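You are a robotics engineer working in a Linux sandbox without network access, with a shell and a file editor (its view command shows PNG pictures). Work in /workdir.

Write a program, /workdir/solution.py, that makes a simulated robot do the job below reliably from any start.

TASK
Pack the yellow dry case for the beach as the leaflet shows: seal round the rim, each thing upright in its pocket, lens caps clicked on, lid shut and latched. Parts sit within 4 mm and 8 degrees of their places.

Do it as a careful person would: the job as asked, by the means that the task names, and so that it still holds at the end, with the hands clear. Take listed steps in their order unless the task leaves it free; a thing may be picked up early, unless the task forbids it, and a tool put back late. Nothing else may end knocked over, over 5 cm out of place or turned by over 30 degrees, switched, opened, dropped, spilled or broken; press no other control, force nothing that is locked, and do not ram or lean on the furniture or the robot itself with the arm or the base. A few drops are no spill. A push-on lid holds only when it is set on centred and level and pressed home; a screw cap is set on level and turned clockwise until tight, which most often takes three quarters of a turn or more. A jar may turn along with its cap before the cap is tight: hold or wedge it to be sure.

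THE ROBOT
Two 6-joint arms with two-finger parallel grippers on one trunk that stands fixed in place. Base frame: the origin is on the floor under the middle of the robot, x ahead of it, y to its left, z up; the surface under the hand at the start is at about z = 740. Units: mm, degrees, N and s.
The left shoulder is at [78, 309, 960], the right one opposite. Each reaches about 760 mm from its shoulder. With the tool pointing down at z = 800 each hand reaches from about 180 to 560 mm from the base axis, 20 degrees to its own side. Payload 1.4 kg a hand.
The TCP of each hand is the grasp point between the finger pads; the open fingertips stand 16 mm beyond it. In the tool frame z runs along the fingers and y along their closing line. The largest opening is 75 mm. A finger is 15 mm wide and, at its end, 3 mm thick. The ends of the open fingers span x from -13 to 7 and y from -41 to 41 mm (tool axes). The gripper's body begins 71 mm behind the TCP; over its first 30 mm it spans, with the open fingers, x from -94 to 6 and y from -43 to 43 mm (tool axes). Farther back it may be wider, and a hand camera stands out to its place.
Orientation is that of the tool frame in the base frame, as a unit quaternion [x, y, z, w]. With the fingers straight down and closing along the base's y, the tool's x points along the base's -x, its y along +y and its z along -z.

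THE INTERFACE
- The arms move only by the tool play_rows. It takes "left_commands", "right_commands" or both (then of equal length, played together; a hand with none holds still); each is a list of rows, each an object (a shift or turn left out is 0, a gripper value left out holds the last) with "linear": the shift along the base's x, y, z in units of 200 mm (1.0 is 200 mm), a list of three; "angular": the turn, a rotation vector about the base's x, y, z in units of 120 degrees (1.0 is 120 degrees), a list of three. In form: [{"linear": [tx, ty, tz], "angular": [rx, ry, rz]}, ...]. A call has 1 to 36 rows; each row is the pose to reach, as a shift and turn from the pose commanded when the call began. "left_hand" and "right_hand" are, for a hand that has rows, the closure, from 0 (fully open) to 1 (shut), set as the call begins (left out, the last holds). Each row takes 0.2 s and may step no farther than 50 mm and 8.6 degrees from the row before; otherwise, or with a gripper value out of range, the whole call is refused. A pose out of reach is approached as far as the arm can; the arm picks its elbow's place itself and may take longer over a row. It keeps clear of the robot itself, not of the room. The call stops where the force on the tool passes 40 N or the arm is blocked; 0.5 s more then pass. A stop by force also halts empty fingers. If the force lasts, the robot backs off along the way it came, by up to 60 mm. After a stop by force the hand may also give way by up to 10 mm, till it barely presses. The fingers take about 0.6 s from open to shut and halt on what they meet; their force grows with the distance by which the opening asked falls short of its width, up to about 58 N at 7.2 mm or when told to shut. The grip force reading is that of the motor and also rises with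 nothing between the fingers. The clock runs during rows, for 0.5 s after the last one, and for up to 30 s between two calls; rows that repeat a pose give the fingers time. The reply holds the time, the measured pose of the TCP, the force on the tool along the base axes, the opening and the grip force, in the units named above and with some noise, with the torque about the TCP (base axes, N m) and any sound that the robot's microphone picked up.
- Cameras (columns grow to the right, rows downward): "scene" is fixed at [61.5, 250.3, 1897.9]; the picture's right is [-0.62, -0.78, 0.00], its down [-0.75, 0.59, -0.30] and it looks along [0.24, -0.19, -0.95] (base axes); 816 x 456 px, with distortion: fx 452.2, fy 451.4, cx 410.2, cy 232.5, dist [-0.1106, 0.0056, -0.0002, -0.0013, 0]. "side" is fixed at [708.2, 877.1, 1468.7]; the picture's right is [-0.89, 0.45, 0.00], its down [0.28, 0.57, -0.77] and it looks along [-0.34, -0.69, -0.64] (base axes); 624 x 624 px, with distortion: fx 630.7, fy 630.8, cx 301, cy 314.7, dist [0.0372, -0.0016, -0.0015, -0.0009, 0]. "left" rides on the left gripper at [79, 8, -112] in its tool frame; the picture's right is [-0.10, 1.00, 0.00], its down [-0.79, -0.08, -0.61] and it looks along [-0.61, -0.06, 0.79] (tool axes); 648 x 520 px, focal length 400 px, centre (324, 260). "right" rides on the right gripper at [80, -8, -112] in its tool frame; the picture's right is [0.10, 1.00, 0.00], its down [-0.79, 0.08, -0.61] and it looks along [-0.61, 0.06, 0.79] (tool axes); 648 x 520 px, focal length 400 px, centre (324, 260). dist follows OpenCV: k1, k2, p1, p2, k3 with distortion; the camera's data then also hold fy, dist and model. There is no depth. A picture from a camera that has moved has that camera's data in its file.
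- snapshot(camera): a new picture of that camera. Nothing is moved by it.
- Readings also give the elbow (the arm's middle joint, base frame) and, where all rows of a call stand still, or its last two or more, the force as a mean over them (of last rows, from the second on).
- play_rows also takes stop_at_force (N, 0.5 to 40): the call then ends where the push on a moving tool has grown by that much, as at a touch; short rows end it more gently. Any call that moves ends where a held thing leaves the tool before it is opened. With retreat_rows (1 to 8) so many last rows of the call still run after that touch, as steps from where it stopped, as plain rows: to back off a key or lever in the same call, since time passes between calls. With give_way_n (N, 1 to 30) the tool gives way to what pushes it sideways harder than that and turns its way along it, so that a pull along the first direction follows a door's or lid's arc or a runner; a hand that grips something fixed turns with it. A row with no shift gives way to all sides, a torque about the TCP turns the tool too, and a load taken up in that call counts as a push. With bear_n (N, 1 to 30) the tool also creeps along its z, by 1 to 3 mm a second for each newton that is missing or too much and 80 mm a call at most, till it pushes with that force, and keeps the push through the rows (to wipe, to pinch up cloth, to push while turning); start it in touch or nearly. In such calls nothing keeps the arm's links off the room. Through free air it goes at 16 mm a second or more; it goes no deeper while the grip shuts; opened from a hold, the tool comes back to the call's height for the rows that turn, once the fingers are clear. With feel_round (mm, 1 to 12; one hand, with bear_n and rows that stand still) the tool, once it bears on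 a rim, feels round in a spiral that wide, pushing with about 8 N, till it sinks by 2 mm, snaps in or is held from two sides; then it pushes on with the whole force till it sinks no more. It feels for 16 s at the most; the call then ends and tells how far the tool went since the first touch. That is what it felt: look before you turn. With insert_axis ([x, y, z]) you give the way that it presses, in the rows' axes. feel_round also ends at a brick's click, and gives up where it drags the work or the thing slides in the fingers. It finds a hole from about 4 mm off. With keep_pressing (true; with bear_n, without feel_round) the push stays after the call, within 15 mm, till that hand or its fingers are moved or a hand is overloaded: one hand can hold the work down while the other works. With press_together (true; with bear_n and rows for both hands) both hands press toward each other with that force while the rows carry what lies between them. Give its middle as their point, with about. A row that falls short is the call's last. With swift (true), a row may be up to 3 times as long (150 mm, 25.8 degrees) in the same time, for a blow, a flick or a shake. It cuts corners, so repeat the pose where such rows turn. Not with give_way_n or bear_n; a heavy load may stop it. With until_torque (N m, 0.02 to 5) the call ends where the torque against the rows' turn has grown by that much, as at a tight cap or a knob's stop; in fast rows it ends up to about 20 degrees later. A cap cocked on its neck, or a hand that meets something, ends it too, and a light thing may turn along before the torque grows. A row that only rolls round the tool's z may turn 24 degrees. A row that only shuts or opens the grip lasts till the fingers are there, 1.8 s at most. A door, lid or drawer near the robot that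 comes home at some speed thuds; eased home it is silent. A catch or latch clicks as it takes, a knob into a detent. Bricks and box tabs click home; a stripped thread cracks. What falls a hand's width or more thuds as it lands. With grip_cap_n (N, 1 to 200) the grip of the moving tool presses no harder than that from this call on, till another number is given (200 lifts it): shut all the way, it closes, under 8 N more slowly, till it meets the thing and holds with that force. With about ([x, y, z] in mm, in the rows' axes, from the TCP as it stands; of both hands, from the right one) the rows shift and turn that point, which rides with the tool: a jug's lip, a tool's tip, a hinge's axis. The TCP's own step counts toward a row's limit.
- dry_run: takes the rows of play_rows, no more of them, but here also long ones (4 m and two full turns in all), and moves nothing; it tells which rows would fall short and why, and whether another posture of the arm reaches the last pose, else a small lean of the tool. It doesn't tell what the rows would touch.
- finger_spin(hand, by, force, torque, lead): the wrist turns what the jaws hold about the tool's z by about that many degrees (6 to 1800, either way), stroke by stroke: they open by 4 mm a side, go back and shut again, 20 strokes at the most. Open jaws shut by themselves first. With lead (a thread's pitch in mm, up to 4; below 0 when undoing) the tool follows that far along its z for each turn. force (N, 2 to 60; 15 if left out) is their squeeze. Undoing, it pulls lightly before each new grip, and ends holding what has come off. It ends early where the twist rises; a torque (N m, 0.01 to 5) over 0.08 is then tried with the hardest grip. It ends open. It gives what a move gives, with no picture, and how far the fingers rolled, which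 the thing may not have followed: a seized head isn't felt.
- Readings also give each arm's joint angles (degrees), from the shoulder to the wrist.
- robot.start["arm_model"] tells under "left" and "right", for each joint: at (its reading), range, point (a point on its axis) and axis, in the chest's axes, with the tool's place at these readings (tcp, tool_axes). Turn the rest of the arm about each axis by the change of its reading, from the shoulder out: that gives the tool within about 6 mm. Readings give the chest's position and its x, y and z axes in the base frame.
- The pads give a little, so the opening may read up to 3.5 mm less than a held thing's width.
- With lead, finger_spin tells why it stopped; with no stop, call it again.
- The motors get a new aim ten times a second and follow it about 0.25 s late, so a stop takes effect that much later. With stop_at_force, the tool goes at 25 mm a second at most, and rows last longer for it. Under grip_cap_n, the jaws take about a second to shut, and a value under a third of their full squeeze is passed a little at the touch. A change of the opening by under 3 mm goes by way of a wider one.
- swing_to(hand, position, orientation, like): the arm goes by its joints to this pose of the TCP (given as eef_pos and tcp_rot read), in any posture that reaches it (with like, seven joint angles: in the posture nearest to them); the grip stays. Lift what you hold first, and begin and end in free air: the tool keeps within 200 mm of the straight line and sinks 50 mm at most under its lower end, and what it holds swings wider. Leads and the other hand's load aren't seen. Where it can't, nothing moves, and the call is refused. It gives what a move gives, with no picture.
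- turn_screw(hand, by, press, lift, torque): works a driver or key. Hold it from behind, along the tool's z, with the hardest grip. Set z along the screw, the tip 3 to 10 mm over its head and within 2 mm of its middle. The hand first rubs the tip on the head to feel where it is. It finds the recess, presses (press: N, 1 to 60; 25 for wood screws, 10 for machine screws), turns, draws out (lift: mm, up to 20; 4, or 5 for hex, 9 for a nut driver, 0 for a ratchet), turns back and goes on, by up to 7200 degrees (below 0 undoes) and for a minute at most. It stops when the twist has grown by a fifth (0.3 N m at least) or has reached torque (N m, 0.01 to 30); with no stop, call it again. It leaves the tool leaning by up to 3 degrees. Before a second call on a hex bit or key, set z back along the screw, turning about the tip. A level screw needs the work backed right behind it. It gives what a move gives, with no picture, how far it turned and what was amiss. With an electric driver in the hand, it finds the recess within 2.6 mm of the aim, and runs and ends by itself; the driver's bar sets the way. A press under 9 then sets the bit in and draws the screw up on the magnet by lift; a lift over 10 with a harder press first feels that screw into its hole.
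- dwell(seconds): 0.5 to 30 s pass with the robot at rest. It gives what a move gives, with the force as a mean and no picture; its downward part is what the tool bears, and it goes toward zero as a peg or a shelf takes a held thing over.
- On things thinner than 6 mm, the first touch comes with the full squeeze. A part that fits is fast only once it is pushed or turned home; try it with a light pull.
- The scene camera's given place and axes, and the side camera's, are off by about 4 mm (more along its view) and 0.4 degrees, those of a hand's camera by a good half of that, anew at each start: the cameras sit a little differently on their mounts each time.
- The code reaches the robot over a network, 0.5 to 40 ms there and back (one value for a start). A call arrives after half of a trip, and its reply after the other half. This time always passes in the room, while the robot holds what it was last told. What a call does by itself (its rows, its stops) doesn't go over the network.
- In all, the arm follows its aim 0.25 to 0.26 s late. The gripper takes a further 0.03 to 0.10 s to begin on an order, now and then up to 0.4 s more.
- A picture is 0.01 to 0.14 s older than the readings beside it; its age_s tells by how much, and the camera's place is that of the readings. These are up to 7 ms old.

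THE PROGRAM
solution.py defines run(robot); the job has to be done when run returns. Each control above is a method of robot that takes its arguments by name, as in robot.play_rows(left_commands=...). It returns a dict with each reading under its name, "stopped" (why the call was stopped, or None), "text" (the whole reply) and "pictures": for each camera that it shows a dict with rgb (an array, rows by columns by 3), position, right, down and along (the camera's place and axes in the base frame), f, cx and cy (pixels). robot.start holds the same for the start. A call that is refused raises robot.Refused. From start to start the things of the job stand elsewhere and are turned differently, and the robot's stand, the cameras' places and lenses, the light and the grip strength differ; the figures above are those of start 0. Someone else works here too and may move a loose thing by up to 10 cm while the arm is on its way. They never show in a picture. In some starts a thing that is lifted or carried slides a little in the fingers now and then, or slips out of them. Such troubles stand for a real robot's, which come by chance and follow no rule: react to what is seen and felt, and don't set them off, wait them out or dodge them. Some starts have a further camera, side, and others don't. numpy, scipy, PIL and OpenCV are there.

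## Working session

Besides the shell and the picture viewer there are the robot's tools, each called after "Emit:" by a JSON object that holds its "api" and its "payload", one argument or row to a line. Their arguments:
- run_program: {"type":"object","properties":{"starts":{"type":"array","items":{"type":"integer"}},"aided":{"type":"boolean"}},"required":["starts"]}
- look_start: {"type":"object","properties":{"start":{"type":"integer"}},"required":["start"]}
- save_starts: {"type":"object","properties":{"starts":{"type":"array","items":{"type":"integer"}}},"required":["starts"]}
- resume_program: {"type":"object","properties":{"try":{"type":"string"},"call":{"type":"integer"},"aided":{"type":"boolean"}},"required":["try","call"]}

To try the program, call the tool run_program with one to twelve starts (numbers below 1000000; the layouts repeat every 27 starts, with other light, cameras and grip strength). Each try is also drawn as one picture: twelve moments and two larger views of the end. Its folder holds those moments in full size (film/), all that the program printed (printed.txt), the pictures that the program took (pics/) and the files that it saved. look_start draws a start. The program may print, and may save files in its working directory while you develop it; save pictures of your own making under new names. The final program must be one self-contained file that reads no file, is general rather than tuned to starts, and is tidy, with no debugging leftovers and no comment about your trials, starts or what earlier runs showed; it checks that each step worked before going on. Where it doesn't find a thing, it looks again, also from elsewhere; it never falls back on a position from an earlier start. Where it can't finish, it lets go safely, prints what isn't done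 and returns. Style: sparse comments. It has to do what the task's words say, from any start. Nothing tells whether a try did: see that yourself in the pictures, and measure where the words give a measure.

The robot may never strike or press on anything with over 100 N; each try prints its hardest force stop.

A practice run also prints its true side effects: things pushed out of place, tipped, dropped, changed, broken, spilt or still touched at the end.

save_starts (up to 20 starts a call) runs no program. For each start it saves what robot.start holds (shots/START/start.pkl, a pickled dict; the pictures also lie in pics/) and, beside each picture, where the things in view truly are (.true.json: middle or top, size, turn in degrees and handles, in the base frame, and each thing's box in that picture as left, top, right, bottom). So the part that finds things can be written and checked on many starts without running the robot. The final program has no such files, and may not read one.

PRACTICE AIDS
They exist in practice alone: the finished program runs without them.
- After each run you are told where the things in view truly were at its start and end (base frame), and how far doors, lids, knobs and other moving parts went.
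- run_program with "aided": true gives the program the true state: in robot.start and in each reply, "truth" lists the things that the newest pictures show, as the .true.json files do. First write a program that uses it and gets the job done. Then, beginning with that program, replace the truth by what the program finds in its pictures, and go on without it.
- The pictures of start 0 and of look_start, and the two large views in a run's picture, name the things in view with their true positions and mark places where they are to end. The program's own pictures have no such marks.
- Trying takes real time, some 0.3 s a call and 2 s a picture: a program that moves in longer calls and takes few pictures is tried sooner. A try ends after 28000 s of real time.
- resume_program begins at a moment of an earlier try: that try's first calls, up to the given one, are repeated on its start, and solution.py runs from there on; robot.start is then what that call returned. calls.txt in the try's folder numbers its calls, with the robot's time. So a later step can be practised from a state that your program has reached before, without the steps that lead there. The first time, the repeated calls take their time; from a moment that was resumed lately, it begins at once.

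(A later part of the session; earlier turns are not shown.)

```bash
cd /workdir && cat src/e_arm.py src/f_world.py
```

```text
# ---------------------------------------------------------------- moving

class Setback(Exception):
    """A step did not work out."""


def sag_torques(hand, q):
    """Rough gravity torques (N m) on the three pitch joints."""
    top, elbow, fore, wrist, tcp = links(hand, q)
    masses = [(1.3, elbow[:3, 3]), (0.9, fore[:3, 3]), (0.4, apply(wrist, (-50, 0, 0))), (0.9, apply(tcp, (-44, 0, -115)))]
    out = np.array([np.cos(q[0] * RAD), np.sin(q[0] * RAD), 0])
    return np.array([sum(0.00981 * m * (p - T[:3, 3]) @ out for m, p in masses[i:])
                     for i, T in enumerate((top, elbow, fore))])


class Arm:
    """One arm. Poses going in and out are true ones; the calibrated joint errors are allowed for here."""

    def __init__(self, robot, hand, state):
        self.robot, self.hand, self.state = robot, hand, state
        self.mount = nominal_mount(hand)
        self.errors = np.array([0, 0.3, 0.3, 0, 0, 0, 0.0, 0.14, 0.2])
        self.command = self.read
        self.asked = self.opening
        self.clicks = 0

    @property
    def read(self):
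        T = shift(*self.state[self.hand + "_eef_pos"])
        T[:3, :3] = Rotation.from_quat(self.state[self.hand + "_tcp_rot"]).as_matrix()
        return T

    @property
    def opening(self):
        return self.state[self.hand + "_grip_width"]

    @property
    def force(self):
        return np.array(self.state[self.hand + "_wrist_force"])

    @property
    def pose(self):
        return self.true(self.read)

    def bias(self, q, errors):
        return errors[:6] + np.r_[0, errors[6:] * sag_torques(self.hand, q), 0, 0]

    def true(self, read, errors=None):
        q = ik(self.hand, read)
        return fk(self.hand, q + self.bias(q, self.errors if errors is None else errors))

    def motor_angles(self, q):
        return q - self.bias(q - self.bias(q, self.errors), self.errors)

    def aim(self, T):
        return fk(self.hand, np.clip(self.motor_angles(ik(self.hand, T)), JOINT_LOW + 0.5, JOINT_HIGH - 0.5))

    def slack(self, T):
        q = ik(self.hand, T)
        usual = self.errors[:6] + np.r_[0, self.errors[6:] * [10, 5.7, 0.4], 0, 0]
        return np.minimum(slack(q - usual), (q[..., 2] - JOINT_LOW[2]) * 0.4)

    def play(self, aims, opening=None, **options):
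        """Runs through commanded poses; gives why the robot stopped, if it did."""
        if opening is not None:
            self.asked = float(np.clip(opening, 0, 75))
            options[self.hand + "_hand"] = 1 - self.asked / 75
        for first in range(0, len(aims), 36):
            part = aims[first:first + 36]
            steps = [gap(self.command, T) for T in part]
            rows = [{"linear": (s[:3] / 200).tolist(), "angular": (s[3:] / 120).tolist()} for s in steps]
            reply = self.robot.play_rows(**{self.hand + "_commands": rows}, **options)
            self.state.update(reply)
            self.command = part[-1]
            self.clicks += any(sound in str(reply.get("heard")) for sound in ("click", "snap"))
            if reply["stopped"] or "out of reach" in reply["text"]:
                self.command = self.read
                return reply["stopped"] or "out of reach"
        return None

    def line(self, aim, pace, hold=1):
        step = gap(self.command, aim)
        n = int(max(norm(step[:3]) / pace, norm(step[3:]) / min(pace, 6))) + 1
        return [nudged(self.command, step * k / n) for k in range(1, n + 1)] + [aim] * hold

    def move(self, T, pace=15, opening=None, hold=1, **options):
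        """Straight to a pose, at so many mm a row."""
        return self.play(self.line(self.aim(T), pace, hold), opening, **options)

    def creep(self, step, pace=3.0, hold=1, **options):
        """Shifts and turns the command as it stands, so that it keeps its lead over the arm."""
        goal = nudged(self.true(self.command), np.r_[step, np.zeros(6 - len(step))])
        return self.move(goal, pace, hold=hold, **options)

    def sway(self, step, radius, rows, twist=0.0):
        """Creeps by the step while it circles, which lets a part find its way in."""
        start, aims = self.true(self.command), []
        for k in range(1, rows + 1):
            circle = [radius * np.cos(k), radius * np.sin(k), 0, 0, 0, twist * np.sin(0.62 * k)]
            aims.append(self.aim(nudged(start, np.r_[step, np.zeros(6 - len(step))] * k / rows
                                        + np.multiply(circle, min(k / 4, (rows - k) / 5, 1)))))
        return self.play(aims + aims[-1:])

    def relax(self):
        """Takes most of the push out of the arm."""
        self.creep(gap(self.command, self.read) * 0.8, 5, hold=0)

    def settle(self, T, tolerance=0.4, tries=4):
        """Takes up what the joints' friction leaves between the command and the arm."""
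        for attempt in range(tries):
            miss = gap(self.pose, T)
            if norm(miss[:3]) < tolerance and norm(miss[3:]) < 0.6 * tolerance:
                break
            if attempt and norm(gap(self.read, self.command)[:3] + miss[:3]) > 7:
                break
            self.creep(miss * (0.8 if attempt else 1), 5)

    def retreat(self, T, solids, opening, load=None, distance=HOVER):
        """The end of the roomiest straight way out from T."""
        usual = UP - T[:3, 2]
        ways = np.array([usual / norm(usual) + d for d in itertools.product((0, -0.5, 0.5), repeat=3)] + [-T[:3, 2], UP])
        ways /= norm(ways, axis=1)[:, None]
        poses = np.array([[shift(*way * distance * part) @ T for part in (0.12, 0.3, 0.6, 1)] for way in ways])
        room = arm_clearance(self.hand, ik(self.hand, poses.reshape(-1, 4, 4)), opening, solids, load).reshape(-1, 4)
        merit = (np.minimum(room, (4, 5, 8, 14)) + 4 * np.minimum(room, 0) + 5 * np.minimum(self.slack(poses), 3)).sum(1)
        return poses[(merit + 8 * ways @ ways[0]).argmax(), -1]

    def grip(self, opening, rows=4, **options):
        return self.play([self.command] * rows, opening, **options)

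    def travel(self, T, solids, opening=None, load=None, pace=40):
        self.sync()
        width = self.opening if opening is None else max(opening, self.opening)
        way = route(self.hand, ik(self.hand, self.true(self.command)), ik(self.hand, T),
                    lambda q: arm_clearance(self.hand, q, width, solids, load))
        if way is None:
            raise Setback("no clear way for the %s arm" % self.hand)
        aims = [fk(self.hand, self.motor_angles(q)) for a, b in zip(way, way[1:])
                for q in [*joint_steps(self.hand, a, b, pace)[1:], b]]
        stopped = self.play(aims, opening)
        if stopped:
            raise Setback("the %s arm was stopped on its way: %s" % (self.hand, stopped))
        self.sync()

    def sync(self):
        """In free air the arm is where it is told to be; a stop may have left the two apart."""
        if norm(gap(self.command, self.read)[:3]) > 5:
            self.command = self.read

    def look(self):
        picture = self.robot.snapshot(camera=self.hand)["pictures"][self.hand]
        return self.view_of(picture)

    def view_of(self, picture):
        read = camera_pose(picture) @ inv(nominal_mount(self.hand))
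        view = View(picture, self.true(read) @ self.mount, self.mount, self.opening)
        view.read = read
        return view


# ---------------------------------------------------------------- what is where

class Thing:
    def __init__(self, name, T):
        self.name, self.T, self.shape, self.is_sure = name, T, SHAPES[name], True

    @property
    def centre(self):
        return apply(self.T, (0, 0, self.shape.height / 2))

    def solids(self, margin=0.0):
        if self.name == "seal":
            return [Solid(self.T @ shift(*at), (-a, -b, 0), (a, b, 12), margin=margin) for a, b, at in SEAL_BARS]
        a, b, height = self.shape.size / (2, 2, 1)
        return [Solid(self.T, (-a, -b, 0), (a, b, height), self.shape.is_round, margin)]

    def balls(self, T):
        """Points on the thing's edges if it stood at T, as balls."""
        a, b, height = self.shape.size / (2, 2, 1)
        if self.name == "seal":
            rims = [rectangle_edges((0, 0), half, 0, GREY, spacing, 0) for half, spacing in (((136, 93), 12), ((a, 8), 400))]
        elif self.shape.is_round:
            rims = [circle_edges((0, 0), a, z, GREY, 12) for z in (0, height)]
        else:
            rims = [rectangle_edges((0, 0), (a, b), z, GREY, min(12, 2 * a), 0) for z in (0, height)]
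        points = apply(T, np.vstack(rims)[:, :3])
        return np.c_[points, np.zeros(len(points))]


def lid_solids(T):
    return [Solid(T, (-134, -91, LID_TOP - 4), (134, 91, LID_TOP)), Solid(T, (-22, -111, 48), (22, -90, 56)),
            *[Solid(T @ shift(side * LATCH_X), (-15, -101, 48), (15, -90, 54)) for side in (-1, 1)],
            *[Solid(T @ shift(*at), (1 - a, 1 - b, 47), (a - 1, b - 1, LID_TOP - 2)) for a, b, at in SEAL_BARS[:4]]]


def latch_solids(T):
    return [Solid(T, (-15, -8, 0), (15, -2, 56)), Solid(T, (-15, -8, 0), (15, 5, 40))]


def tray_solids(T):
    (a, b), (c, d) = LIP, LIP_OUTER
    solids = [Solid(T, (-BODY[0], -BODY[1], 0), (*BODY, FOAM_Z)), Solid(T, (-100, 96, 20), (100, 108, 54))]
    for S in (T, T @ rot(2, 180)):
        solids += [Solid(S, (a, -d, 0), (c, d, LIP_Z)), Solid(S, (-c, b, 0), (c, d, LIP_Z))]
    return solids + [Solid(T @ shift(side * LATCH_X), (-22, -108, 12), (22, -94, 30)) for side in (-1, 1)]


def park_pose(hand, turn=0):
    return fk(hand, (-SIGN[hand] * turn, -52, 115, 80, 0, 0))


class World:
    """Keeps the places of everything, and calibrates the arms by what they see."""

    def __init__(self, robot):
        self.robot, self.state = robot, dict(robot.start)
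        self.arms = [Arm(robot, hand, self.state) for hand in HANDS]
        self.case = self.leaflet = self.scene = None
        self.scene_error = np.eye(4)
        self.loose, self.filled = [], []
        self.lid, self.latches = LID_OPEN, {-1: LATCH_OPEN, 1: LATCH_OPEN}
        self.wall_y, self.front_x = -520.0, 320.0
        spread = [0.8, 0.8, 1, 2, 2, 3, 0.03, 0.08, 0.4]
        self.covariance = np.diag(np.square(spread * 2 + [7, 7, 1.5]))

    # ---- obstacles

    def other(self, arm):
        return self.arms[arm is self.arms[0]]

    def packed(self):
        return [Thing(name, self.case @ shift(x, y, z)) for name, x, y, z in self.filled]

    def room_solids(self):
        base = np.eye(4)
        solids = [Solid(base, (-999, -1500, 0), (1500, 1500, TABLE_Z)),
                  Solid(base, (-200, -420, 793), (161, 420, 853), margin=4), Solid(base, (-70, -40, 0), (10, 40, 1400)),
                  Solid(base, (-999, -1500, 0), (1500, self.wall_y, 1400))]
        if self.leaflet is not None:
            solids.append(Solid(self.leaflet @ LEAFLET_LEAN, (-212, 0, 0), (212, 4, 298), margin=10))
        return solids

    def case_solids(self, lid=True, latches=(-1, 1)):
        if self.case is None:
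            return []
        solids = tray_solids(self.case) + [s for thing in self.packed() for s in thing.solids()]
        solids += [s for side in latches for s in latch_solids(self.case @ latch_frame(side, self.latches[side]))]
        return solids + lid_solids(self.case @ lid_frame(self.lid)) * lid

    def fixtures(self, but=(), **parts):
        """Everything that stands about, except the given things."""
        return self.room_solids() + self.case_solids(**parts) + [
            s for thing in self.loose if thing not in but for s in thing.solids(1.5 * (thing.name != "stand"))]

    def solids(self, arm=None, but=(), **parts):
        """The same with the other arm."""
        return self.fixtures(but, **parts) + [
            s for a in self.arms if a is not arm for s in arm_solids(a.hand, ik(a.hand, a.pose))]

    def sunk(self, thing):
        """How deep the thing's foot stands in a slot or pocket."""
        holders = tray_solids(self.case)[:1] + [t.solids()[0] for t in self.loose if t.name == "stand"]
        foot = thing.T[:3, 3]
        return max([0] + [s.T[2, 3] + s.half[2] - foot[2] for s in holders if s.distance(foot) < -1])

    def screens(self, arm=None, but=()):
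        """What blocks the view; the lid is clear."""
        return self.solids(arm, but, lid=False)[1:]

    # ---- calibration

    def correct(self, arm, view, fit):
        """Kalman update of the joint errors and the case's place. Gives the case's pose as this view shows it."""
        seen = arm.mount @ inv(view.T) @ fit.T
        x = np.r_[self.arms[0].errors, self.arms[1].errors, self.case[:2, 3], yaw_of(self.case)]
        own = slice(0, 9) if arm is self.arms[0] else slice(9, 18)

        def misfit(x):
            return log6(inv(flat(*x[18:])) @ arm.true(view.read, x[own]) @ seen)

        r = misfit(x)
        H = np.array([misfit(x + 0.01 * e) - r for e in np.eye(21)]).T * 100
        noise = 3 * fit.covariance + np.diag(np.square([0.9, 0.9, 0.9, 0.18, 0.18, 0.18]))
        P = self.covariance + np.diag(np.square([0.01] * 6 + [0] * 3 + [0.01] * 6 + [0] * 3 + [0.15, 0.15, 0.05]))
        if r @ np.linalg.solve(H @ P @ H.T + noise, r) > 25:
            NOTE("case moved", r=r)
            P += np.diag(np.square([0] * 18 + [50, 50, 20]))
        K = P @ H.T @ inv(H @ P @ H.T + noise)
        x, self.covariance = x - K @ r, P - K @ H @ P
        self.arms[0].errors, self.arms[1].errors, self.case = x[:9], x[9:18], flat(*x[18:])
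        view.T = arm.true(view.read) @ arm.mount
        return arm.true(view.read) @ seen

    def fit_mount(self, arm, view):
        fit = Fit([finger_source(view, arm.opening)], np.eye(4), (1.4, 1.4, 2.5, 0.2, 0.2, 0.2), arm.mount)
        if fit.quality > 0.5:
            arm.mount = inv(fit.T) @ arm.mount
        return fit.quality > 0.5

    def fit_case(self, view, extra=(), but=(), doubt=1.0):
        """Edge fit of the case, widening the search if need be; None if it is not seen."""
        things = self.loose + self.packed() * bool(self.lid)
        screens = [s for thing in things if thing not in but for s in thing.solids()] + list(extra)
        source = case_source(view, self.filled, screens + self.room_solids()[1:2], not self.lid)
        spread = np.array([1.5, 1.5, 1.2, 0.3, 0.3, 0.5])
        fit = Fit([source], self.case, spread * doubt)
        if fit.quality < 0.62:
            yaws = yaw_of(self.case) + np.arange(-24, 25, 3)
            starts = [self.case] + [T for _, T in search(view, CASE, self.case[:2, 3], 125, yaws, 4, solids=screens)[:1]]
            wide = [Fit([source], T, spread * [3, 3, doubt, doubt, doubt, 3]) for T in starts]
            fit = max([fit] + [f for f in wide if f.count > 70], key=lambda f: f.quality + 0.08 * (f is fit))
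        NOTE("case", fit=fit, d=log6(inv(self.case) @ fit.T))
        return fit if fit.quality > 0.5 and fit.count > 30 else None

    def view_case(self, point, arm=None):
        """Takes a fresh fix of the case, looking at a point of it. Gives the view and the case's pose in it."""
        for attempt in range(3):
            arm, view = self.look_at(apply(self.case, point), 270 + 40 * attempt, variety=0.13 * attempt, arm=arm)
            fit = self.fit_case(view, doubt=1.5)
            if fit:
                return view, self.correct(arm, view, fit)
        raise Setback("the %s case is not to be seen" % ("open" if self.lid else "shut"))

    def calibrate(self, arm):
        """Looks at the case from postures that differ as much as possible."""
        if not self.fit_mount(arm, arm.view_of(self.robot.start["pictures"][arm.hand])):
            self.fit_mount(arm, arm.look())
        used, good = [], 0
        while good < 5:
            if len(used) == 10:
                raise Setback("the %s camera does not find the case" % arm.hand)
            distance, room = ((340, 50), (290, 40), (250, 30))[min(good, 2)]
            poses = self.vantages(arm, apply(self.case, (0, 0, FOAM_Z)), (distance, distance + 60), room)
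            q = ik(arm.hand, poses) * [3, 2, 2, 1.5, 1.5, 1]
            k = norm(q[:, None] - used, axis=2).min(1).argmax() if used else 0
            used.append(q[k])
            arm.travel(poses[k], self.solids(arm), 75)
            view = arm.look()
            fit = self.fit_case(view, doubt=(6, 3.5, 2.5, 2, 2)[good])
            if fit:
                self.correct(arm, view, fit)
                good += 1

    # ---- looking

    def vantages(self, arm, point, distances, room=20, but=(), steepest=42):
        """Clear poses whose camera looks at the point, the most downward views first."""
        eye, ray = arm.mount[:3, 3], arm.mount[:3, :3] @ (0, -0.28, 0.96)
        away = point - shoulder(arm.hand)
        heading = np.arctan2(away[1], away[0]) / RAD
        yaw, lean, side = np.mgrid[-100:101:20, -15:61:7.5, -20:21:20].reshape(3, -1)
        turns = rot(2, heading) @ rot(1, -lean) @ rot(0, side) @ rot(2, yaw) @ rot(1, 180)
        poses = np.vstack([shift(*point) @ turns @ shift(*-(eye + d * ray)) for d in distances])
        slant = np.arccos(-poses[:, 2, :3] @ ray) / RAD
        keep = (arm.slack(poses) > 7) & (slant < steepest)
        poses = poses[keep][np.argsort(slant[keep] + 0.12 * abs(ik(arm.hand, poses[keep])[:, 5]))]
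        poses = poses[arm_clearance(arm.hand, ik(arm.hand, poses), 75, self.solids(arm), enough=room + 1.0) > room]
        eyes = (poses @ arm.mount)[:, :3, 3]
        walls = [solid_planes(s, 6) for s in self.solids(arm, but)[1:] if s.distance(point) > 12]
        open_view = ~hidden(eyes, point, walls)
        if not open_view.any() and steepest < 60:
            return self.vantages(arm, point, [*distances, max(distances) + 80], room, but, steepest + 10)
        if not len(poses):
            raise Setback("nowhere to look from")
        return poses[open_view] if open_view.any() else poses

    def park(self, arm, turn=0):
        if norm(gap(arm.pose, park_pose(arm.hand, turn))) > 25:
            arm.travel(park_pose(arm.hand, turn), self.solids(arm))

    def view_scene(self, rank=0):
        """A picture from above, with the arms where they hide least (or second least, and so on)."""
        x, y = np.mgrid[200:720:25, -450:700:25].reshape(2, -1)
        eye = np.array(self.robot.start["pictures"]["scene"]["position"])
        for arm in self.arms:
            def cover(turn):
                bodies = [solid_planes(s) for s in arm_solids(arm.hand, ik(arm.hand, park_pose(arm.hand, turn)))]
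                return hidden(np.c_[x, y, TABLE_Z + 0 * x], eye, bodies).sum()
            self.park(arm, sorted((0, 25, 50), key=cover)[rank % 3])
        picture = self.robot.snapshot(camera="scene")["pictures"]["scene"]
        self.scene = View(picture, self.scene_error @ camera_pose(picture))
        return self.scene

    def find_furniture(self):
        for attempt in range(3):
            view = self.view_scene(-attempt)
            screens = self.screens()
            found = sweep(view, CASE, (250, -350), (720, 550), 7, 330, solids=screens)
            if found and found[0][0] > 0.5:
                break
        else:
            raise Setback("the case is not to be seen")
        self.case = Fit([case_source(view, solids=screens)], found[0][1], (5, 5, 0, 0, 0, 2.5)).T
        found = sweep(view, LEAFLET, (480, -520), (900, 520), 9, 180, np.arange(-112, -66, 4), solids=screens)
        if found and found[0][0] > 0.5:
            self.leaflet = Fit([shape_source(view, LEAFLET, screens)], found[0][1], (8, 8, 0, 0, 0, 2)).T

    def spot(self, view, thing, radius=0, arm=None, rests=None):
        """The thing's pose in this view, at most so far from where it was; None if it is not there."""
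        shape, stand = thing.shape, self.find("stand")
        but = [thing] + [t for t in self.loose if thing is stand and t.name == "phone"]
        screens = [s for s in self.screens(arm, but) if s.distance(thing.centre) < radius + 330]
        sunk = self.sunk(thing)
        ground = GREY if not sunk else WOOD if stand and norm(stand.centre - thing.centre) < 70 else FOAM
        grain = max(shape.size.max() / 90, norm(thing.centre - view.eye) / 170)

        def refined(T):
            level = flat(*T[:2, 3], yaw_of(T), thing.T[2, 3] if sunk else TABLE_Z)
            spread = (2, 2, 1.2, 3 if sunk else 0.3, 0.3, 0 if shape.is_round and lean_of(T) < 45 else 250 / shape.size.max())
            return Fit([shape_source(view, shape, screens, ground=ground)], T, spread, level)

        yaws = yaws_for(shape, grain) if radius and not sunk else [yaw_of(thing.T)]
        found = [f for rest in rests or [None] for f in search(
            view, shape, thing.T[:2, 3], max(radius, 10), yaws, grain, rest, thing.T[2, 3] if sunk else TABLE_Z, screens, ground)]
        found = [f for f in sorted(found, key=lambda f: -f[0]) if f[0] > 0.42 and (sunk or self.is_vacant(thing, f[1]))]
        fits = [(score + fit.quality, fit) for score, T in found[:3] for fit in [refined(T)]]
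        merit, fit = max(fits, key=lambda f: f[0], default=(0, None))
        NOTE("spot", name=thing.name, radius=radius, merit=round(merit, 2), fit=fit)
        return fit if merit > 1.22 and fit.quality > 0.45 else None

    def is_vacant(self, thing, T):
        """Whether the thing could stand at T without running into another."""
        but = [t for t in self.loose if t is thing or not t.is_sure or (thing.name == "stand" and self.sunk(t))]
        balls = thing.balls(T)
        if thing.name != "seal":
            balls = np.vstack([balls, balls.mean(0)])
            balls[:, 2] = TABLE_Z + 7
        return clearance(balls[None], self.fixtures(but, lid=False)[4:])[0] > -5

    def find(self, name):
        return next((thing for thing in self.loose if thing.name == name), None)

    def put(self, thing, T):
        """Takes note of a new pose; what stands in the stand goes with it."""
        for rider in [t for t in self.loose if thing.name == "stand" and norm(t.centre - thing.centre) < 70 and self.sunk(t)]:
            rider.T = T @ inv(thing.T) @ rider.T
        thing.T, thing.is_sure = T, True
        self.front_x = min(self.front_x, T[0, 3])
        self.wall_y = min(self.wall_y, T[1, 3] - 235)

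    def check_others(self, view, arm, but=None):
        """Follows the things that are in plain view, in case one has been moved."""
        for thing in self.loose:
            middle = thing.centre - view.eye
            if thing is but or self.sunk(thing) or lean_of(thing.T) > 20 or norm(middle) > 480 or middle[2] > -0.5 * norm(middle):
                continue
            riders = [t for t in self.loose if self.sunk(t)] * (thing.name == "stand")
            if view.sees(thing.balls(thing.T)[:, :3] + UP, self.screens(arm, [thing] + riders)).mean() > 0.8:
                fit = thing.is_sure and self.spot(view, thing, 0, arm)
                fit = fit or self.spot(view, thing, 115 if thing.is_sure else 25, arm)
                if fit:
                    self.put(thing, flat(*fit.T[:2, 3], yaw_of(fit.T)))

    def look_at(self, point, distance, but=(), variety=0.0, arm=None):
        arm = arm or min(self.arms, key=lambda a: norm(point - shoulder(a.hand)))
        self.park(self.other(arm))
        poses = self.vantages(arm, point, (distance, distance + 50), but=but)
        arm.travel(poses[int(variety % 1 * len(poses))], self.solids(arm), 75)
        return arm, arm.look()

    def leads(self, view, thing, rests=None):
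        """Likely poses of the thing anywhere in the scene picture."""
        big = thing.shape.size[0] > 150
        but = [t for t in self.loose if t is thing or not t.is_sure or (big and self.sunk(t))]
        screens = self.screens(but=but)
        found = [f for rest in rests or [None]
                 for f in sweep(view, thing.shape, (170, -560), (860, 920), 5 if big else 3.2, 370, rest=rest, solids=screens)[:10]]
        return [f for f in sorted(found, key=lambda f: -f[0]) if self.is_vacant(thing, f[1])]

    def blind_spots(self, count):
        """Middles of the largest patches near the things that the scene camera does not see."""
        x, y = np.mgrid[190:760:20, -500:850:20].reshape(2, -1)
        points = np.c_[x, y, TABLE_Z + 8 + 0 * x]
        points = points[clearance(np.c_[points, 0 * x][:, None], self.fixtures()[1:]) > 20]
        points = points[~self.scene.sees(points, self.screens())]
        weight = sum(np.exp(-norm(points - thing.centre, axis=1) / 100) for thing in self.loose) + np.full(len(points), 0.02)
        near, spots = norm(points[:, None] - points, axis=2) < 110, []
        while len(spots) < count and weight.any():
            k = (near @ weight).argmax()
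            spots.append(flat(max(points[k, 0], 240), points[k, 1]))
            weight[near[k]] = 0
        return spots

    def seek(self, thing, rests=None):
        """Looks for a thing where it was, then wherever the scene camera suggests, then all over the table."""
        last = thing.T
        distance = 400 if thing.name == "seal" else 300

        def places():
            if last is not None:
                yield from ((last, 125), (last, 125))
            leads = self.leads(self.view_scene(), thing, rests)[:4]
            yield from ((T, 90) for score, T in leads if score > 0.55)
            yield from ((T, 130) for T in self.blind_spots(3))
            yield from ((T, 90) for _, T in self.leads(self.view_scene(-1), thing, rests)[:3])
            yield from ((flat(x, y), 130) for x in (280, 470, 650) for y in range(-420, 800, 200))

        for k, (thing.T, radius) in enumerate(places()):
            try:
                arm, view = self.look_at(thing.centre, distance, [thing], 0.62 * k)
            except Setback:
                continue
            fit = self.spot(view, thing, radius, arm, rests)
            if fit:
                thing.T = thing.T if last is None else last
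                self.put(thing, fit.T)
                self.check_others(view, arm, thing)
                return
        thing.T = thing.T if last is None else last
        raise Setback("the %s is not to be found" % thing.name)

    def survey(self):
        self.find_furniture()
        names = ["stand"] + [place[0] for place in PLACES if SHAPES[place[0]].turn != 360]
        found = sorted(((score + (name in names[:2]), name, T) for name in set(names)
                        for score, T in self.leads(self.scene, Thing(name, None))), key=lambda f: -f[0])
        for _, name, T in found:
            if name in names and self.is_vacant(Thing(name, T), T):
                names.remove(name)
                self.loose.append(Thing(name, T))
        before = self.case
        for arm in self.arms:
            self.park(self.other(arm))
            self.calibrate(arm)
        self.scene_error = self.case @ inv(before)
        if self.leaflet is not None:
            self.leaflet = self.scene_error @ self.leaflet
        for thing in self.loose:
            thing.T, thing.is_sure = self.scene_error @ thing.T, False
        doubtful = sorted(self.loose, key=lambda t: (t.name != "stand", t.T[1, 3]))
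        for thing in doubtful:
            if not thing.is_sure:
                arm, view = self.look_at(thing.centre, 400 if thing.name == "seal" else 330, [thing])
                fit = self.spot(view, thing, 25, arm)
                if fit:
                    self.put(thing, flat(*fit.T[:2, 3], yaw_of(fit.T)))
                    self.fill_stand(thing)
                self.check_others(view, arm, thing)
        self.loose = [thing for thing in self.loose if thing.is_sure]
        for thing in [t for t in doubtful if not t.is_sure] + [Thing(name, None) for name in names]:
            self.seek(thing)
            self.loose.append(thing)
            self.fill_stand(thing)

    def fill_stand(self, thing):
        if thing.name == "stand":
            self.loose += [Thing(name, thing.T @ shift(x, y, STAND_FLOOR_Z)) for name, x, y in STAND_SLOTS]
```

```bash
cd /workdir && cat src/g_grasp.py src/h_pack.py
```

```text
# ---------------------------------------------------------------- choosing grasps

# How far (lean, twist) the pads may be off a thing's faces; closing then draws it into line.
SQUARE = [(0, 0)]
SKEWS = (SQUARE, [(lean, twist) for lean in (0, -4, 4, -8, 8) for twist in (0, -12, 12)],
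         [(lean, twist) for lean in (0, -12, 12, -16, 16, -20, 20) for twist in (0, -12, 12, -24, 24)])


def way_out(poses, distance, upward=1.0):
    """The poses drawn back along the fingers and, by that weight, upward."""
    out = np.multiply(UP, upward) - poses[..., :3, 2]
    moved = poses.copy()
    moved[..., :3, 3] += distance * out / norm(out, axis=-1, keepdims=True)
    return moved


def dipped(x, y, z, yaw, tilt):
    """The tool pose whose fingertips reach down to z."""
    return tool((x, y, z + max(16 * np.cos(tilt * RAD) + a * np.sin(tilt * RAD) for a in (7, -6))), yaw, tilt)


def seal_grasps():
    rows = []
    for tilt, side in itertools.product(range(-20, 66, 5), (-1, 1)):
        for face, wall, stations in ((0, 89.8, (-105, -70, -35, 0, 40, 80)), (90, 132.9, (-64, -46, -28, 28, 55))):
            rows += [(rot(2, face) @ dipped(along - 11 * np.sin(tilt * RAD), side * wall, 4.5, 0, tilt), 6, 0,
                      (tilt / 32) ** 2 + ((along + 30) / 45) ** 2) for along in stations]
    return tuple(np.array(column) for column in zip(*rows))


@lru_cache
def grasps_of(name, lean=0):
    """Tool poses in the thing's frame, its extent across and along the pads, and a cost."""
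    if name == "seal":
        return seal_grasps()
    shape, rows = SHAPES[name], []
    faces = (0, 90) if name in ("battery", "card reader") else (0, 180) if shape.turn == 360 else (0,)
    depths = (-5.5,) if "cap" in name else (10, 6) if "lens" in name else (-2, -6) if name == "card" else (8, 2, -4)
    pivot = shift(z=shape.height * (0.3 if shape.turn == 360 else 0.7))
    for face, (rank, depth), tilt in itertools.product(faces, enumerate(depths), range(-45, 76, 5)):
        length, width = shape.size[:2][::-1 if face == 90 else 1]
        for along in (0, -15, -30, -45, 20) if length > 60 else (0,):
            G = dipped(along, 0, shape.height - depth - 16, 0, tilt)
            if abs(along) < length / 2 - 5 and Thing(name, None).balls(inv(rot(2, face) @ G))[:, 2].min() > -46:
                cost = (tilt / 32) ** 2 + 0.5 * rank ** 2 + (along / 22) ** 2 + 0.3 * (width > length)
                spread = 2 * (shape.height - pivot[2, 3]) * np.sin(abs(lean) * RAD)
                rows.append((rot(2, face) @ pivot @ rot(0, lean) @ inv(pivot) @ G, width + spread, length, cost))
    return tuple(np.array(column) for column in zip(*rows))


def pose_costs(arm, poses, openings, solids, rise, upward=1.0, enough=7.0, leaves=True):
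    """What it costs to work at each pose and to leave it; infinite where the arm cannot."""
    stations = [poses, way_out(poses, 20, upward), way_out(poses, HOVER, upward), shift(z=rise) @ poses][:4 if leaves else 1]
    free = np.min([arm.slack(P) for P in stations], 0)
    room = np.where(free > 2.5, enough, -1.0)
    for P, opening in itertools.product(stations, np.unique(openings)):
        k = np.flatnonzero((room > 0.5) & (openings == opening))
        if len(k):
            room[k] = np.minimum(room[k], arm_clearance(arm.hand, ik(arm.hand, P[k]), opening, solids, None, enough))
    cost = (np.maximum(14 - free, 0) / 9) ** 2 + ((enough - room) / 5.5) ** 2
    return np.where((room > 0.5) & (openings < 80), cost, np.inf)


class Access:
    """For each grasp of a thing at T: the arm's cheapest tool pose, the opening it needs, and the cost."""

    def __init__(self, arm, name, T, solids, spare, rise, skews=SQUARE, only=None):
        count = len(grasps_of(name)[0])
        only = np.arange(count) if only is None else only
        self.arm, self.cost = arm, np.full(count, np.inf)
        self.poses, self.openings = np.zeros((count, 4, 4)), np.zeros(count)
        turn = SHAPES[name].turn
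        for (lean, twist), upward in itertools.product(skews, (1.0,) if skews is SQUARE else (1.0, 0.0)):
            if (twist and turn != 180) or not len(only):
                continue
            G, width, length, cost = (column[only] for column in grasps_of(name, lean))
            poses = T @ rot(2, np.arange(0, 360, turn or 15) + twist)[:, None] @ G
            opening = width + spare + length * np.sin(abs(twist) * RAD)
            costs = pose_costs(arm, poses.reshape(-1, 4, 4), np.tile(opening, len(poses)), solids, rise, upward)
            costs = costs.reshape(len(poses), -1) + cost / 2 + 0.6 * abs(lean) + 0.15 * abs(twist)
            k = np.flatnonzero(costs.min(0) < self.cost[only])
            self.cost[only[k]], self.openings[only[k]] = costs.min(0)[k], opening[k]
            self.poses[only[k]] = poses[costs.argmin(0)[k], k]

    def best(self, count):
        order = np.argsort(self.cost)[:count]
        return order[np.isfinite(self.cost[order])]


class Hold:
    """One way to take a thing and set it down: the tool in its frame, before and after closing, and where it ends."""

    def __init__(self, arm, thing, reach, opening, grasp, width, goal, cost, is_last=True):
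        self.arm, self.thing, self.reach, self.opening = arm, thing, reach, min(opening, 75)
        self.grasp, self.width, self.goal, self.cost, self.is_last = grasp, width, goal, cost, is_last
        self.origin, self.first_grasp, self.views = thing.T, None, []

    @classmethod
    def between(cls, thing, take, give, is_last=True):
        k = (take.cost + give.cost).argmin()
        G, width = (column[k] for column in grasps_of(thing.name)[:2])
        return cls(take.arm, thing, inv(thing.T) @ take.poses[k], take.openings[k], G, width,
                   give.poses[k] @ inv(G), take.cost[k] + give.cost[k], is_last)

    @property
    def is_held(self):
        return self.first_grasp is not None and max(self.width - 5, 0.5) < self.arm.opening < self.width + 5

    @property
    def load(self):
        return self.thing.balls(inv(self.grasp))

    @property
    def pose(self):
        return self.arm.pose @ inv(self.grasp)


def free_spots(world, thing, count):
    """Roomy places on the table between the two arms."""
    x, y = np.mgrid[max(world.front_x, 235):520:15, -330:400:15].reshape(2, -1)
    balls = np.stack([np.c_[x, y, TABLE_Z + z + 0 * x, 0 * x] for z in (8, 45, 100)], 1)
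    room = clearance(balls, world.fixtures([thing])[1:], 150.0) - norm(thing.shape.size[:2]) / 2
    spots = []
    for k in np.argsort(np.hypot(x - 300, y) / 70 - np.minimum(room, 45) / 12):
        if room[k] > 3 and len(spots) < count and all(np.hypot(x[k] - a, y[k] - b) > 55 for a, b in spots):
            spots.append((x[k], y[k]))
    return spots


def plan_relay(world, thing, goal, takes, gives):
    """Ways to stand the thing on the table, or a card in its slot, so that a better grasp can follow."""
    name, holds = thing.name, []
    solids = world.fixtures([thing])
    if name == "card":
        stops, rise = [goal, goal @ rot(2, 180)], 20
    else:
        stops, rise = [flat(*spot, yaw) for spot in free_spots(world, thing, 6) for yaw in range(0, thing.shape.turn or 1, 30)], 8
    for T in stops:
        def there(end):
            return Access(end.arm, name, T, solids, 14, rise, only=end.best(25))

        onward = min((there(give).cost + give.cost).min() for give in gives)
        for take in takes if np.isfinite(onward) else ():
            holds.append(Hold.between(thing, take, there(take), False))
            holds[-1].cost += onward + 3
    return holds


def plan_hold(world, thing, goal, rise, relay_cost=0.0):
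    """The best next hold that brings the thing toward its goal, or None."""
    solids = world.fixtures([thing])
    gives = [Access(arm, thing.name, goal, solids, 4, rise) for arm in world.arms]
    if not any(len(give.best(1)) for give in gives):
        gives = [Access(arm, thing.name, goal, solids, 4, rise, [(-3, 0), (3, 0)]) for arm in world.arms]
    for skews in SKEWS:
        takes = [Access(arm, thing.name, thing.T, solids, 12, world.sunk(thing) + 6, skews) for arm in world.arms]
        holds = [Hold.between(thing, take, give) for take, give in zip(takes, gives)]
        if min(hold.cost for hold in holds) > 6 + relay_cost and any(len(take.best(1)) for take in takes):
            holds += plan_relay(world, thing, goal, takes, gives)
        hold = min(holds, key=lambda h: h.cost + relay_cost * (not h.is_last))
        if np.isfinite(hold.cost):
            return hold
    return None


# ---------------------------------------------------------------- taking and setting down

# Offsets, along and across the pads, at which a thing is tried on its pocket; a fresh look comes before each round.
PROBES = [[(0, 0)], [(0, 0), (1.8, 0), (-1.8, 0)], [(0, 1.5), (0, -1.5), (3.4, 0), (-3.4, 0)],
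          [(1.8, 1.5), (-1.8, -1.5), (1.8, -1.5), (-1.8, 1.5), (5, 0), (-5, 0)]]


def view_tool(view):
    return view.T @ inv(view.mount)


def take(world, hold):
    """Looks at the thing from above its grasp, grips it and lifts it clear. False if it stands elsewhere now."""
    arm, thing = hold.arm, hold.thing
    world.park(world.other(arm))
    planned = thing.T
    wide = min(hold.opening + 25, 75)
    hover = arm.retreat(planned @ hold.reach, world.solids(arm), hold.opening)
    if arm_clearance(arm.hand, ik(arm.hand, hover), wide, world.solids(arm))[0] < 8:
        wide = hold.opening
    arm.travel(hover, world.solids(arm), wide)
    view = arm.look()
    fit = world.spot(view, thing, 0, arm)
    if not fit:
        world.seek(world.find("stand") if world.sunk(thing) else thing)
        return False
    world.put(thing, fit.T)
    world.check_others(view, arm, thing)
    if thing.shape.is_round:
        thing.T = thing.T @ rot(2, yaw_of(inv(thing.T) @ planned))
    grip = thing.T @ hold.reach
    others = world.solids(arm, [thing])
    if norm(gap(planned, thing.T)) > 12 or arm_clearance(arm.hand, ik(arm.hand, grip), hold.opening, others)[0] < -2.5:
        NOTE("elsewhere", d=gap(planned, thing.T))
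        return False
    arm.move(nudged(grip, gap(planned @ hold.reach, hover) * 0.75), 8, hold.opening)
    if not arm.move(grip, 7):
        arm.settle(grip, 0.8, 2)
    NOTE("at grip", miss=gap(arm.pose, grip))
    if norm(gap(arm.pose, grip)[:3]) > 5:
        raise Setback("the fingers met something at the %s" % thing.name)
    slid = gap(inv(hold.reach), inv(arm.pose) @ thing.T) * (1, 0, 1, 0, 1, 0)
    arm.grip(0, 5)
    hold.origin = thing.T
    hold.grasp = hold.first_grasp = inv(nudged(inv(hold.grasp), slid))
    NOTE("gripped", width=arm.opening, slid=slid, force=arm.state[arm.hand + "_grip_force"])
    check_grip(hold)
    lifted = shift(z=world.sunk(thing) + 6) @ grip
    arm.move(lifted, 4, hold=0)
    check_grip(hold)
    arm.move(arm.retreat(lifted, others, hold.width, hold.load, 35), 10)
    check_grip(hold)
    fit_held(world, hold, arm.look())
    return True


def check_grip(hold):
    if not hold.is_held:
        raise Setback("the %s is not in the fingers" % hold.thing.name)


def fit_held(world, hold, view):
    """Finds how the thing sits between the pads, from all pictures since it last slid there."""
    thing, pads = hold.thing, shift(z=10)
    is_seal = thing.name == "seal"
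    near, far = ((1.5, 0.2, 1, 1, 1, 0.5), (4, 0.3, 3, 6, 6, 1)) if is_seal else ((1.5, 0.1, 1, 0.1, 1, 0.1), (4, 0, 4, 0, 9, 0))
    source = shape_source(view, thing.shape, world.screens(hold.arm, [thing]), view_tool(view), GREY if is_seal else None)
    hold.views = hold.views[-2:] * (not is_seal) + [source]
    fit = Fit(hold.views, inv(hold.first_grasp), near, pads)
    kept, slid = (Fit([source], fit.T, spread, pads) for spread in (np.multiply(near, 0.1), far))
    NOTE("held", name=thing.name, kept=round(kept.quality, 2), slid=round(slid.quality, 2), d=fit.step @ fit.basis, wide=(slid.step @ slid.basis)[::2], fit=fit)
    if slid.quality > max(kept.quality + 0.18, 0.6):
        NOTE("SLID", name=thing.name, fit=slid)
        fit, hold.first_grasp, hold.views = slid, inv(slid.T), [source]
    hold.grasp = inv(fit.T)


def look_in_case(world, hold):
    """One picture that shows both the held thing and the case; gives the case's pose."""
    arm, thing = hold.arm, hold.thing
    view = arm.look()
    fit_held(world, hold, view)
    fit = world.fit_case(view, Thing(thing.name, hold.pose).solids(), [thing])
    return world.correct(arm, copy(view), fit) if fit else world.case


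def aligned(hold, goal):
    """The tool pose that puts the thing at the goal; a round one keeps the turn it has."""
    if hold.thing.shape.is_round:
        goal = goal @ rot(2, yaw_of(inv(goal) @ hold.pose))
    return goal @ hold.grasp


def back_off(world, arm, opening):
    arm.relax()
    arm.grip(opening, 4)
    arm.move(arm.retreat(arm.pose, world.solids(arm), arm.asked + 3), 7)


def let_go(world, hold, spare=4.0):
    hold.thing.T, hold.first_grasp = hold.pose, None
    back_off(world, hold.arm, max(hold.width, hold.arm.opening) + spare)


def set_down(world, hold, goal):
    arm, thing = hold.arm, hold.thing
    solids = world.solids(arm, [thing])
    arm.travel(arm.retreat(shift(z=8) @ goal @ hold.grasp, solids, hold.width, hold.load, 25), solids, load=hold.load, pace=30)
    check_grip(hold)
    fit_held(world, hold, arm.look())
    arm.move(aligned(hold, shift(z=5) @ goal), 8)
    arm.settle(aligned(hold, shift(z=5) @ goal), 0.8, 2)
    arm.creep((0, 0, -9), 2)
    check_grip(hold)
    let_go(world, hold, 14)
    thing.T = flat(*thing.T[:2, 3], yaw_of(thing.T))


def bring_over(world, hold, mouth):
    """Carries the thing to a little above the mouth, a pose in the case's frame."""
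    arm = hold.arm
    solids = world.solids(arm, [hold.thing])

    def merit(rise):
        T = shift(z=rise) @ world.case @ mouth @ hold.grasp
        room = arm_clearance(arm.hand, ik(arm.hand, T), hold.width, solids, hold.load)[0]
        return min(room, 16) + 10 * min(arm.slack(T), 3)

    rise = max(range(8, 50, 4), key=merit)
    arm.travel(shift(z=rise) @ world.case @ mouth @ hold.grasp, solids, load=hold.load, pace=30)
    check_grip(hold)
    seen = look_in_case(world, hold) @ mouth
    arm.settle(aligned(hold, shift(z=rise) @ seen), 2, 1)
    arm.settle(aligned(hold, shift(z=6) @ seen), 1, 1)


def press_home(arm, step, clicks, most):
    """Presses step by step until a click is heard or the command leads the arm by that much."""
    for _ in range(9):
        if arm.clicks > clicks or norm(gap(arm.read, arm.command)[:3]) > most or arm.creep(step, 2):
            break
        NOTE("press", lead=gap(arm.read, arm.command), f=arm.force)
    return arm.clicks > clicks


def try_mouth(hold, mouth, offset, sway):
    """Lowers the thing lightly into the mouth and on home; lifts it again and gives False if it sticks."""
    arm, depth = hold.arm, DEPTHS[hold.thing.name]

    def sunk():
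        check_grip(hold)
        return -(inv(mouth) @ hold.pose)[2, 3]

    aside = shift(*apply(rot(2, yaw_of(arm.pose @ rot(2, 90))), (*offset[::-1], 0)))
    arm.settle(aside @ aligned(hold, shift(z=3) @ mouth), 0.4, 3)
    NOTE("over", off=log6(inv(mouth) @ hold.pose), lead=gap(arm.read, arm.command))
    above, clicks = arm.command, arm.clicks
    arm.sway((0, 0, -9.5), sway, 24)
    NOTE("down", off=log6(inv(mouth) @ hold.pose), lead=gap(arm.read, arm.command))
    if "cap" in hold.thing.name:
        if sunk() > 1.5 and press_home(arm, (0, 0, -4), clicks, 14):
            return True
    elif sunk() > 3:
        arm.sway((0, 0, -6), 0.8, 10)
        if sunk() > 7:
            arm.sway((0, 0, sunk() - depth - 3), 0.6, 12)
            NOTE("home", off=log6(inv(mouth) @ hold.pose), lead=gap(arm.read, arm.command))
            if sunk() > depth - 4:
                return True
    arm.play(arm.line(shift(z=3) @ above, 3))
    arm.sync()
    return False


def insert(world, hold):
    """Lines the thing up over its pocket, or a cap over its lens, and puts it home."""
    arm = hold.arm
    place = inv(world.case) @ hold.goal @ shift(z=DEPTHS[hold.thing.name])
    for k, offsets in enumerate(PROBES):
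        if k:
            arm.creep((0, 0, 6), 4, hold=0)
            hold.views = []
        bring_over(world, hold, place)
        mouth = look_in_case(world, hold) @ place
        if any(try_mouth(hold, mouth, offset, 1.6 if k else 1.0) for offset in offsets):
            let_go(world, hold)
            return
    raise Setback("the %s does not go in" % hold.thing.name)


def lay_seal(world, hold):
    """Starts the seal over the rim, as deep as the inner finger allows, and lets it slide down."""
    arm = hold.arm
    place = inv(world.case) @ hold.goal @ shift(z=DEPTHS["seal"])
    bring_over(world, hold, place)
    for height in (4, 2.5):
        mouth = look_in_case(world, hold) @ place
        arm.settle(aligned(hold, shift(z=height) @ mouth), 0.25)
        NOTE("over", off=log6(inv(mouth) @ hold.pose), lead=gap(arm.read, arm.command))
    arm.sway((0, 0, -8), 1.5, 34, 0.6)
    NOTE("down", off=log6(inv(mouth) @ hold.pose), lead=gap(arm.read, arm.command))
    let_go(world, hold, 10)


def is_seated(world, arm, thing):
    """Looks whether the thing sits right down in its place, given as its pose; if not, notes where it is."""
    place = inv(world.case) @ thing.T
    is_seal = thing.name == "seal"
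    for attempt in range(2):
        if attempt or is_seal:
            view, case = world.view_case(apply(place, (0, 0, 15)), arm)
        else:
            view = arm.look()
            fit = world.fit_case(view)
            case = fit.T if fit else world.case
        source = shape_source(view, thing.shape, world.screens(arm, [thing]), ground=FOAM if is_seal else None)
        fits = [Fit([source], case @ shift(z=rise) @ place, spread) for rise, spread in (
            (0, (0.5, 0.5, 0.1, 0.1, 0.1, 0.2)), (6, (1, 1, 5, 2, 2, 0.7)), (16, (2, 2, 5, 2, 2, 1)))]
        best = max(fits, key=lambda f: f.quality + 0.12 * (f is fits[0]))
        high = (thing.balls(inv(case) @ best.T) - thing.balls(place))[:, 2].max()
        NOTE("inspect", name=thing.name, qs=np.array([100 * f.quality for f in fits]), high=round(high, 1), fit=best)
        if best.quality > 0.45 and high < 4:
            return True
    if best.quality > 0.45:
        thing.T = best.T
    return False


def choose_hold(world, place, patience):
    name, x, y, z = place
    for attempt in range(2):
        goal = world.case @ shift(x, y, LIP_Z - DEPTHS[name] if name == "seal" else z)
        holds = [plan_hold(world, thing, goal, DEPTHS[name] + 6, patience) for thing in world.loose if thing.name == name]
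        if any(holds):
            return min(filter(None, holds), key=lambda h: h.cost)
        if not attempt:
            # The open lid overhangs the table; upright, it narrows the room over the case.
            Flap(world).move_to([LID_UPRIGHT if world.lid > 110 else LID_OPEN - 2])
    raise Setback("no hand can bring the %s to its place" % name)


def recover(world, hold):
    """Frees the hand after a setback and finds the thing again."""
    arm, thing = hold.arm, hold.thing
    if hold.is_held:
        arm.move(shift(z=30) @ arm.pose, 5)
        set_down(world, hold, hold.origin)
    else:
        if hold.first_grasp is not None:
            thing.T = flat(*hold.pose[:2, 3], yaw_of(hold.pose))
        back_off(world, arm, hold.opening)
        NOTE("ck", world=world)
        NOTE("lost", view=world.look_at(thing.centre, 300, [thing])[1].T[:3, 3])
    world.seek(thing)


def pack(world, place):
    """Brings one thing to its place, by way of the table if it needs another grasp."""
    relays = 0
    for _ in range(9):
        hold = choose_hold(world, place, 3 * relays)
        arm, thing = hold.arm, hold.thing
        NOTE("plan", name=thing.name, hand=arm.hand, cost=round(hold.cost, 1), last=hold.is_last, tilt=round(180 - lean_of(hold.grasp)))
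        turn = rot(2, yaw_of(inv(world.case) @ hold.goal))
        try:
            if not take(world, hold):
                continue
            relays += not hold.is_last
            if not hold.is_last and thing.name != "card":
                set_down(world, hold, hold.goal)
                continue
            (lay_seal if thing.name == "seal" else insert)(world, hold)
        except Setback as trouble:
            NOTE("SETBACK", why=str(trouble))
            recover(world, hold)
            continue
        thing.T = world.case @ shift(*place[1:]) @ turn
        if is_seated(world, arm, thing) and hold.is_last:
            world.loose.remove(thing)
            world.filled.append(place)
            NOTE("ck", world=world)
            return
    raise Setback("the %s does not stay in its place" % place[0])
```

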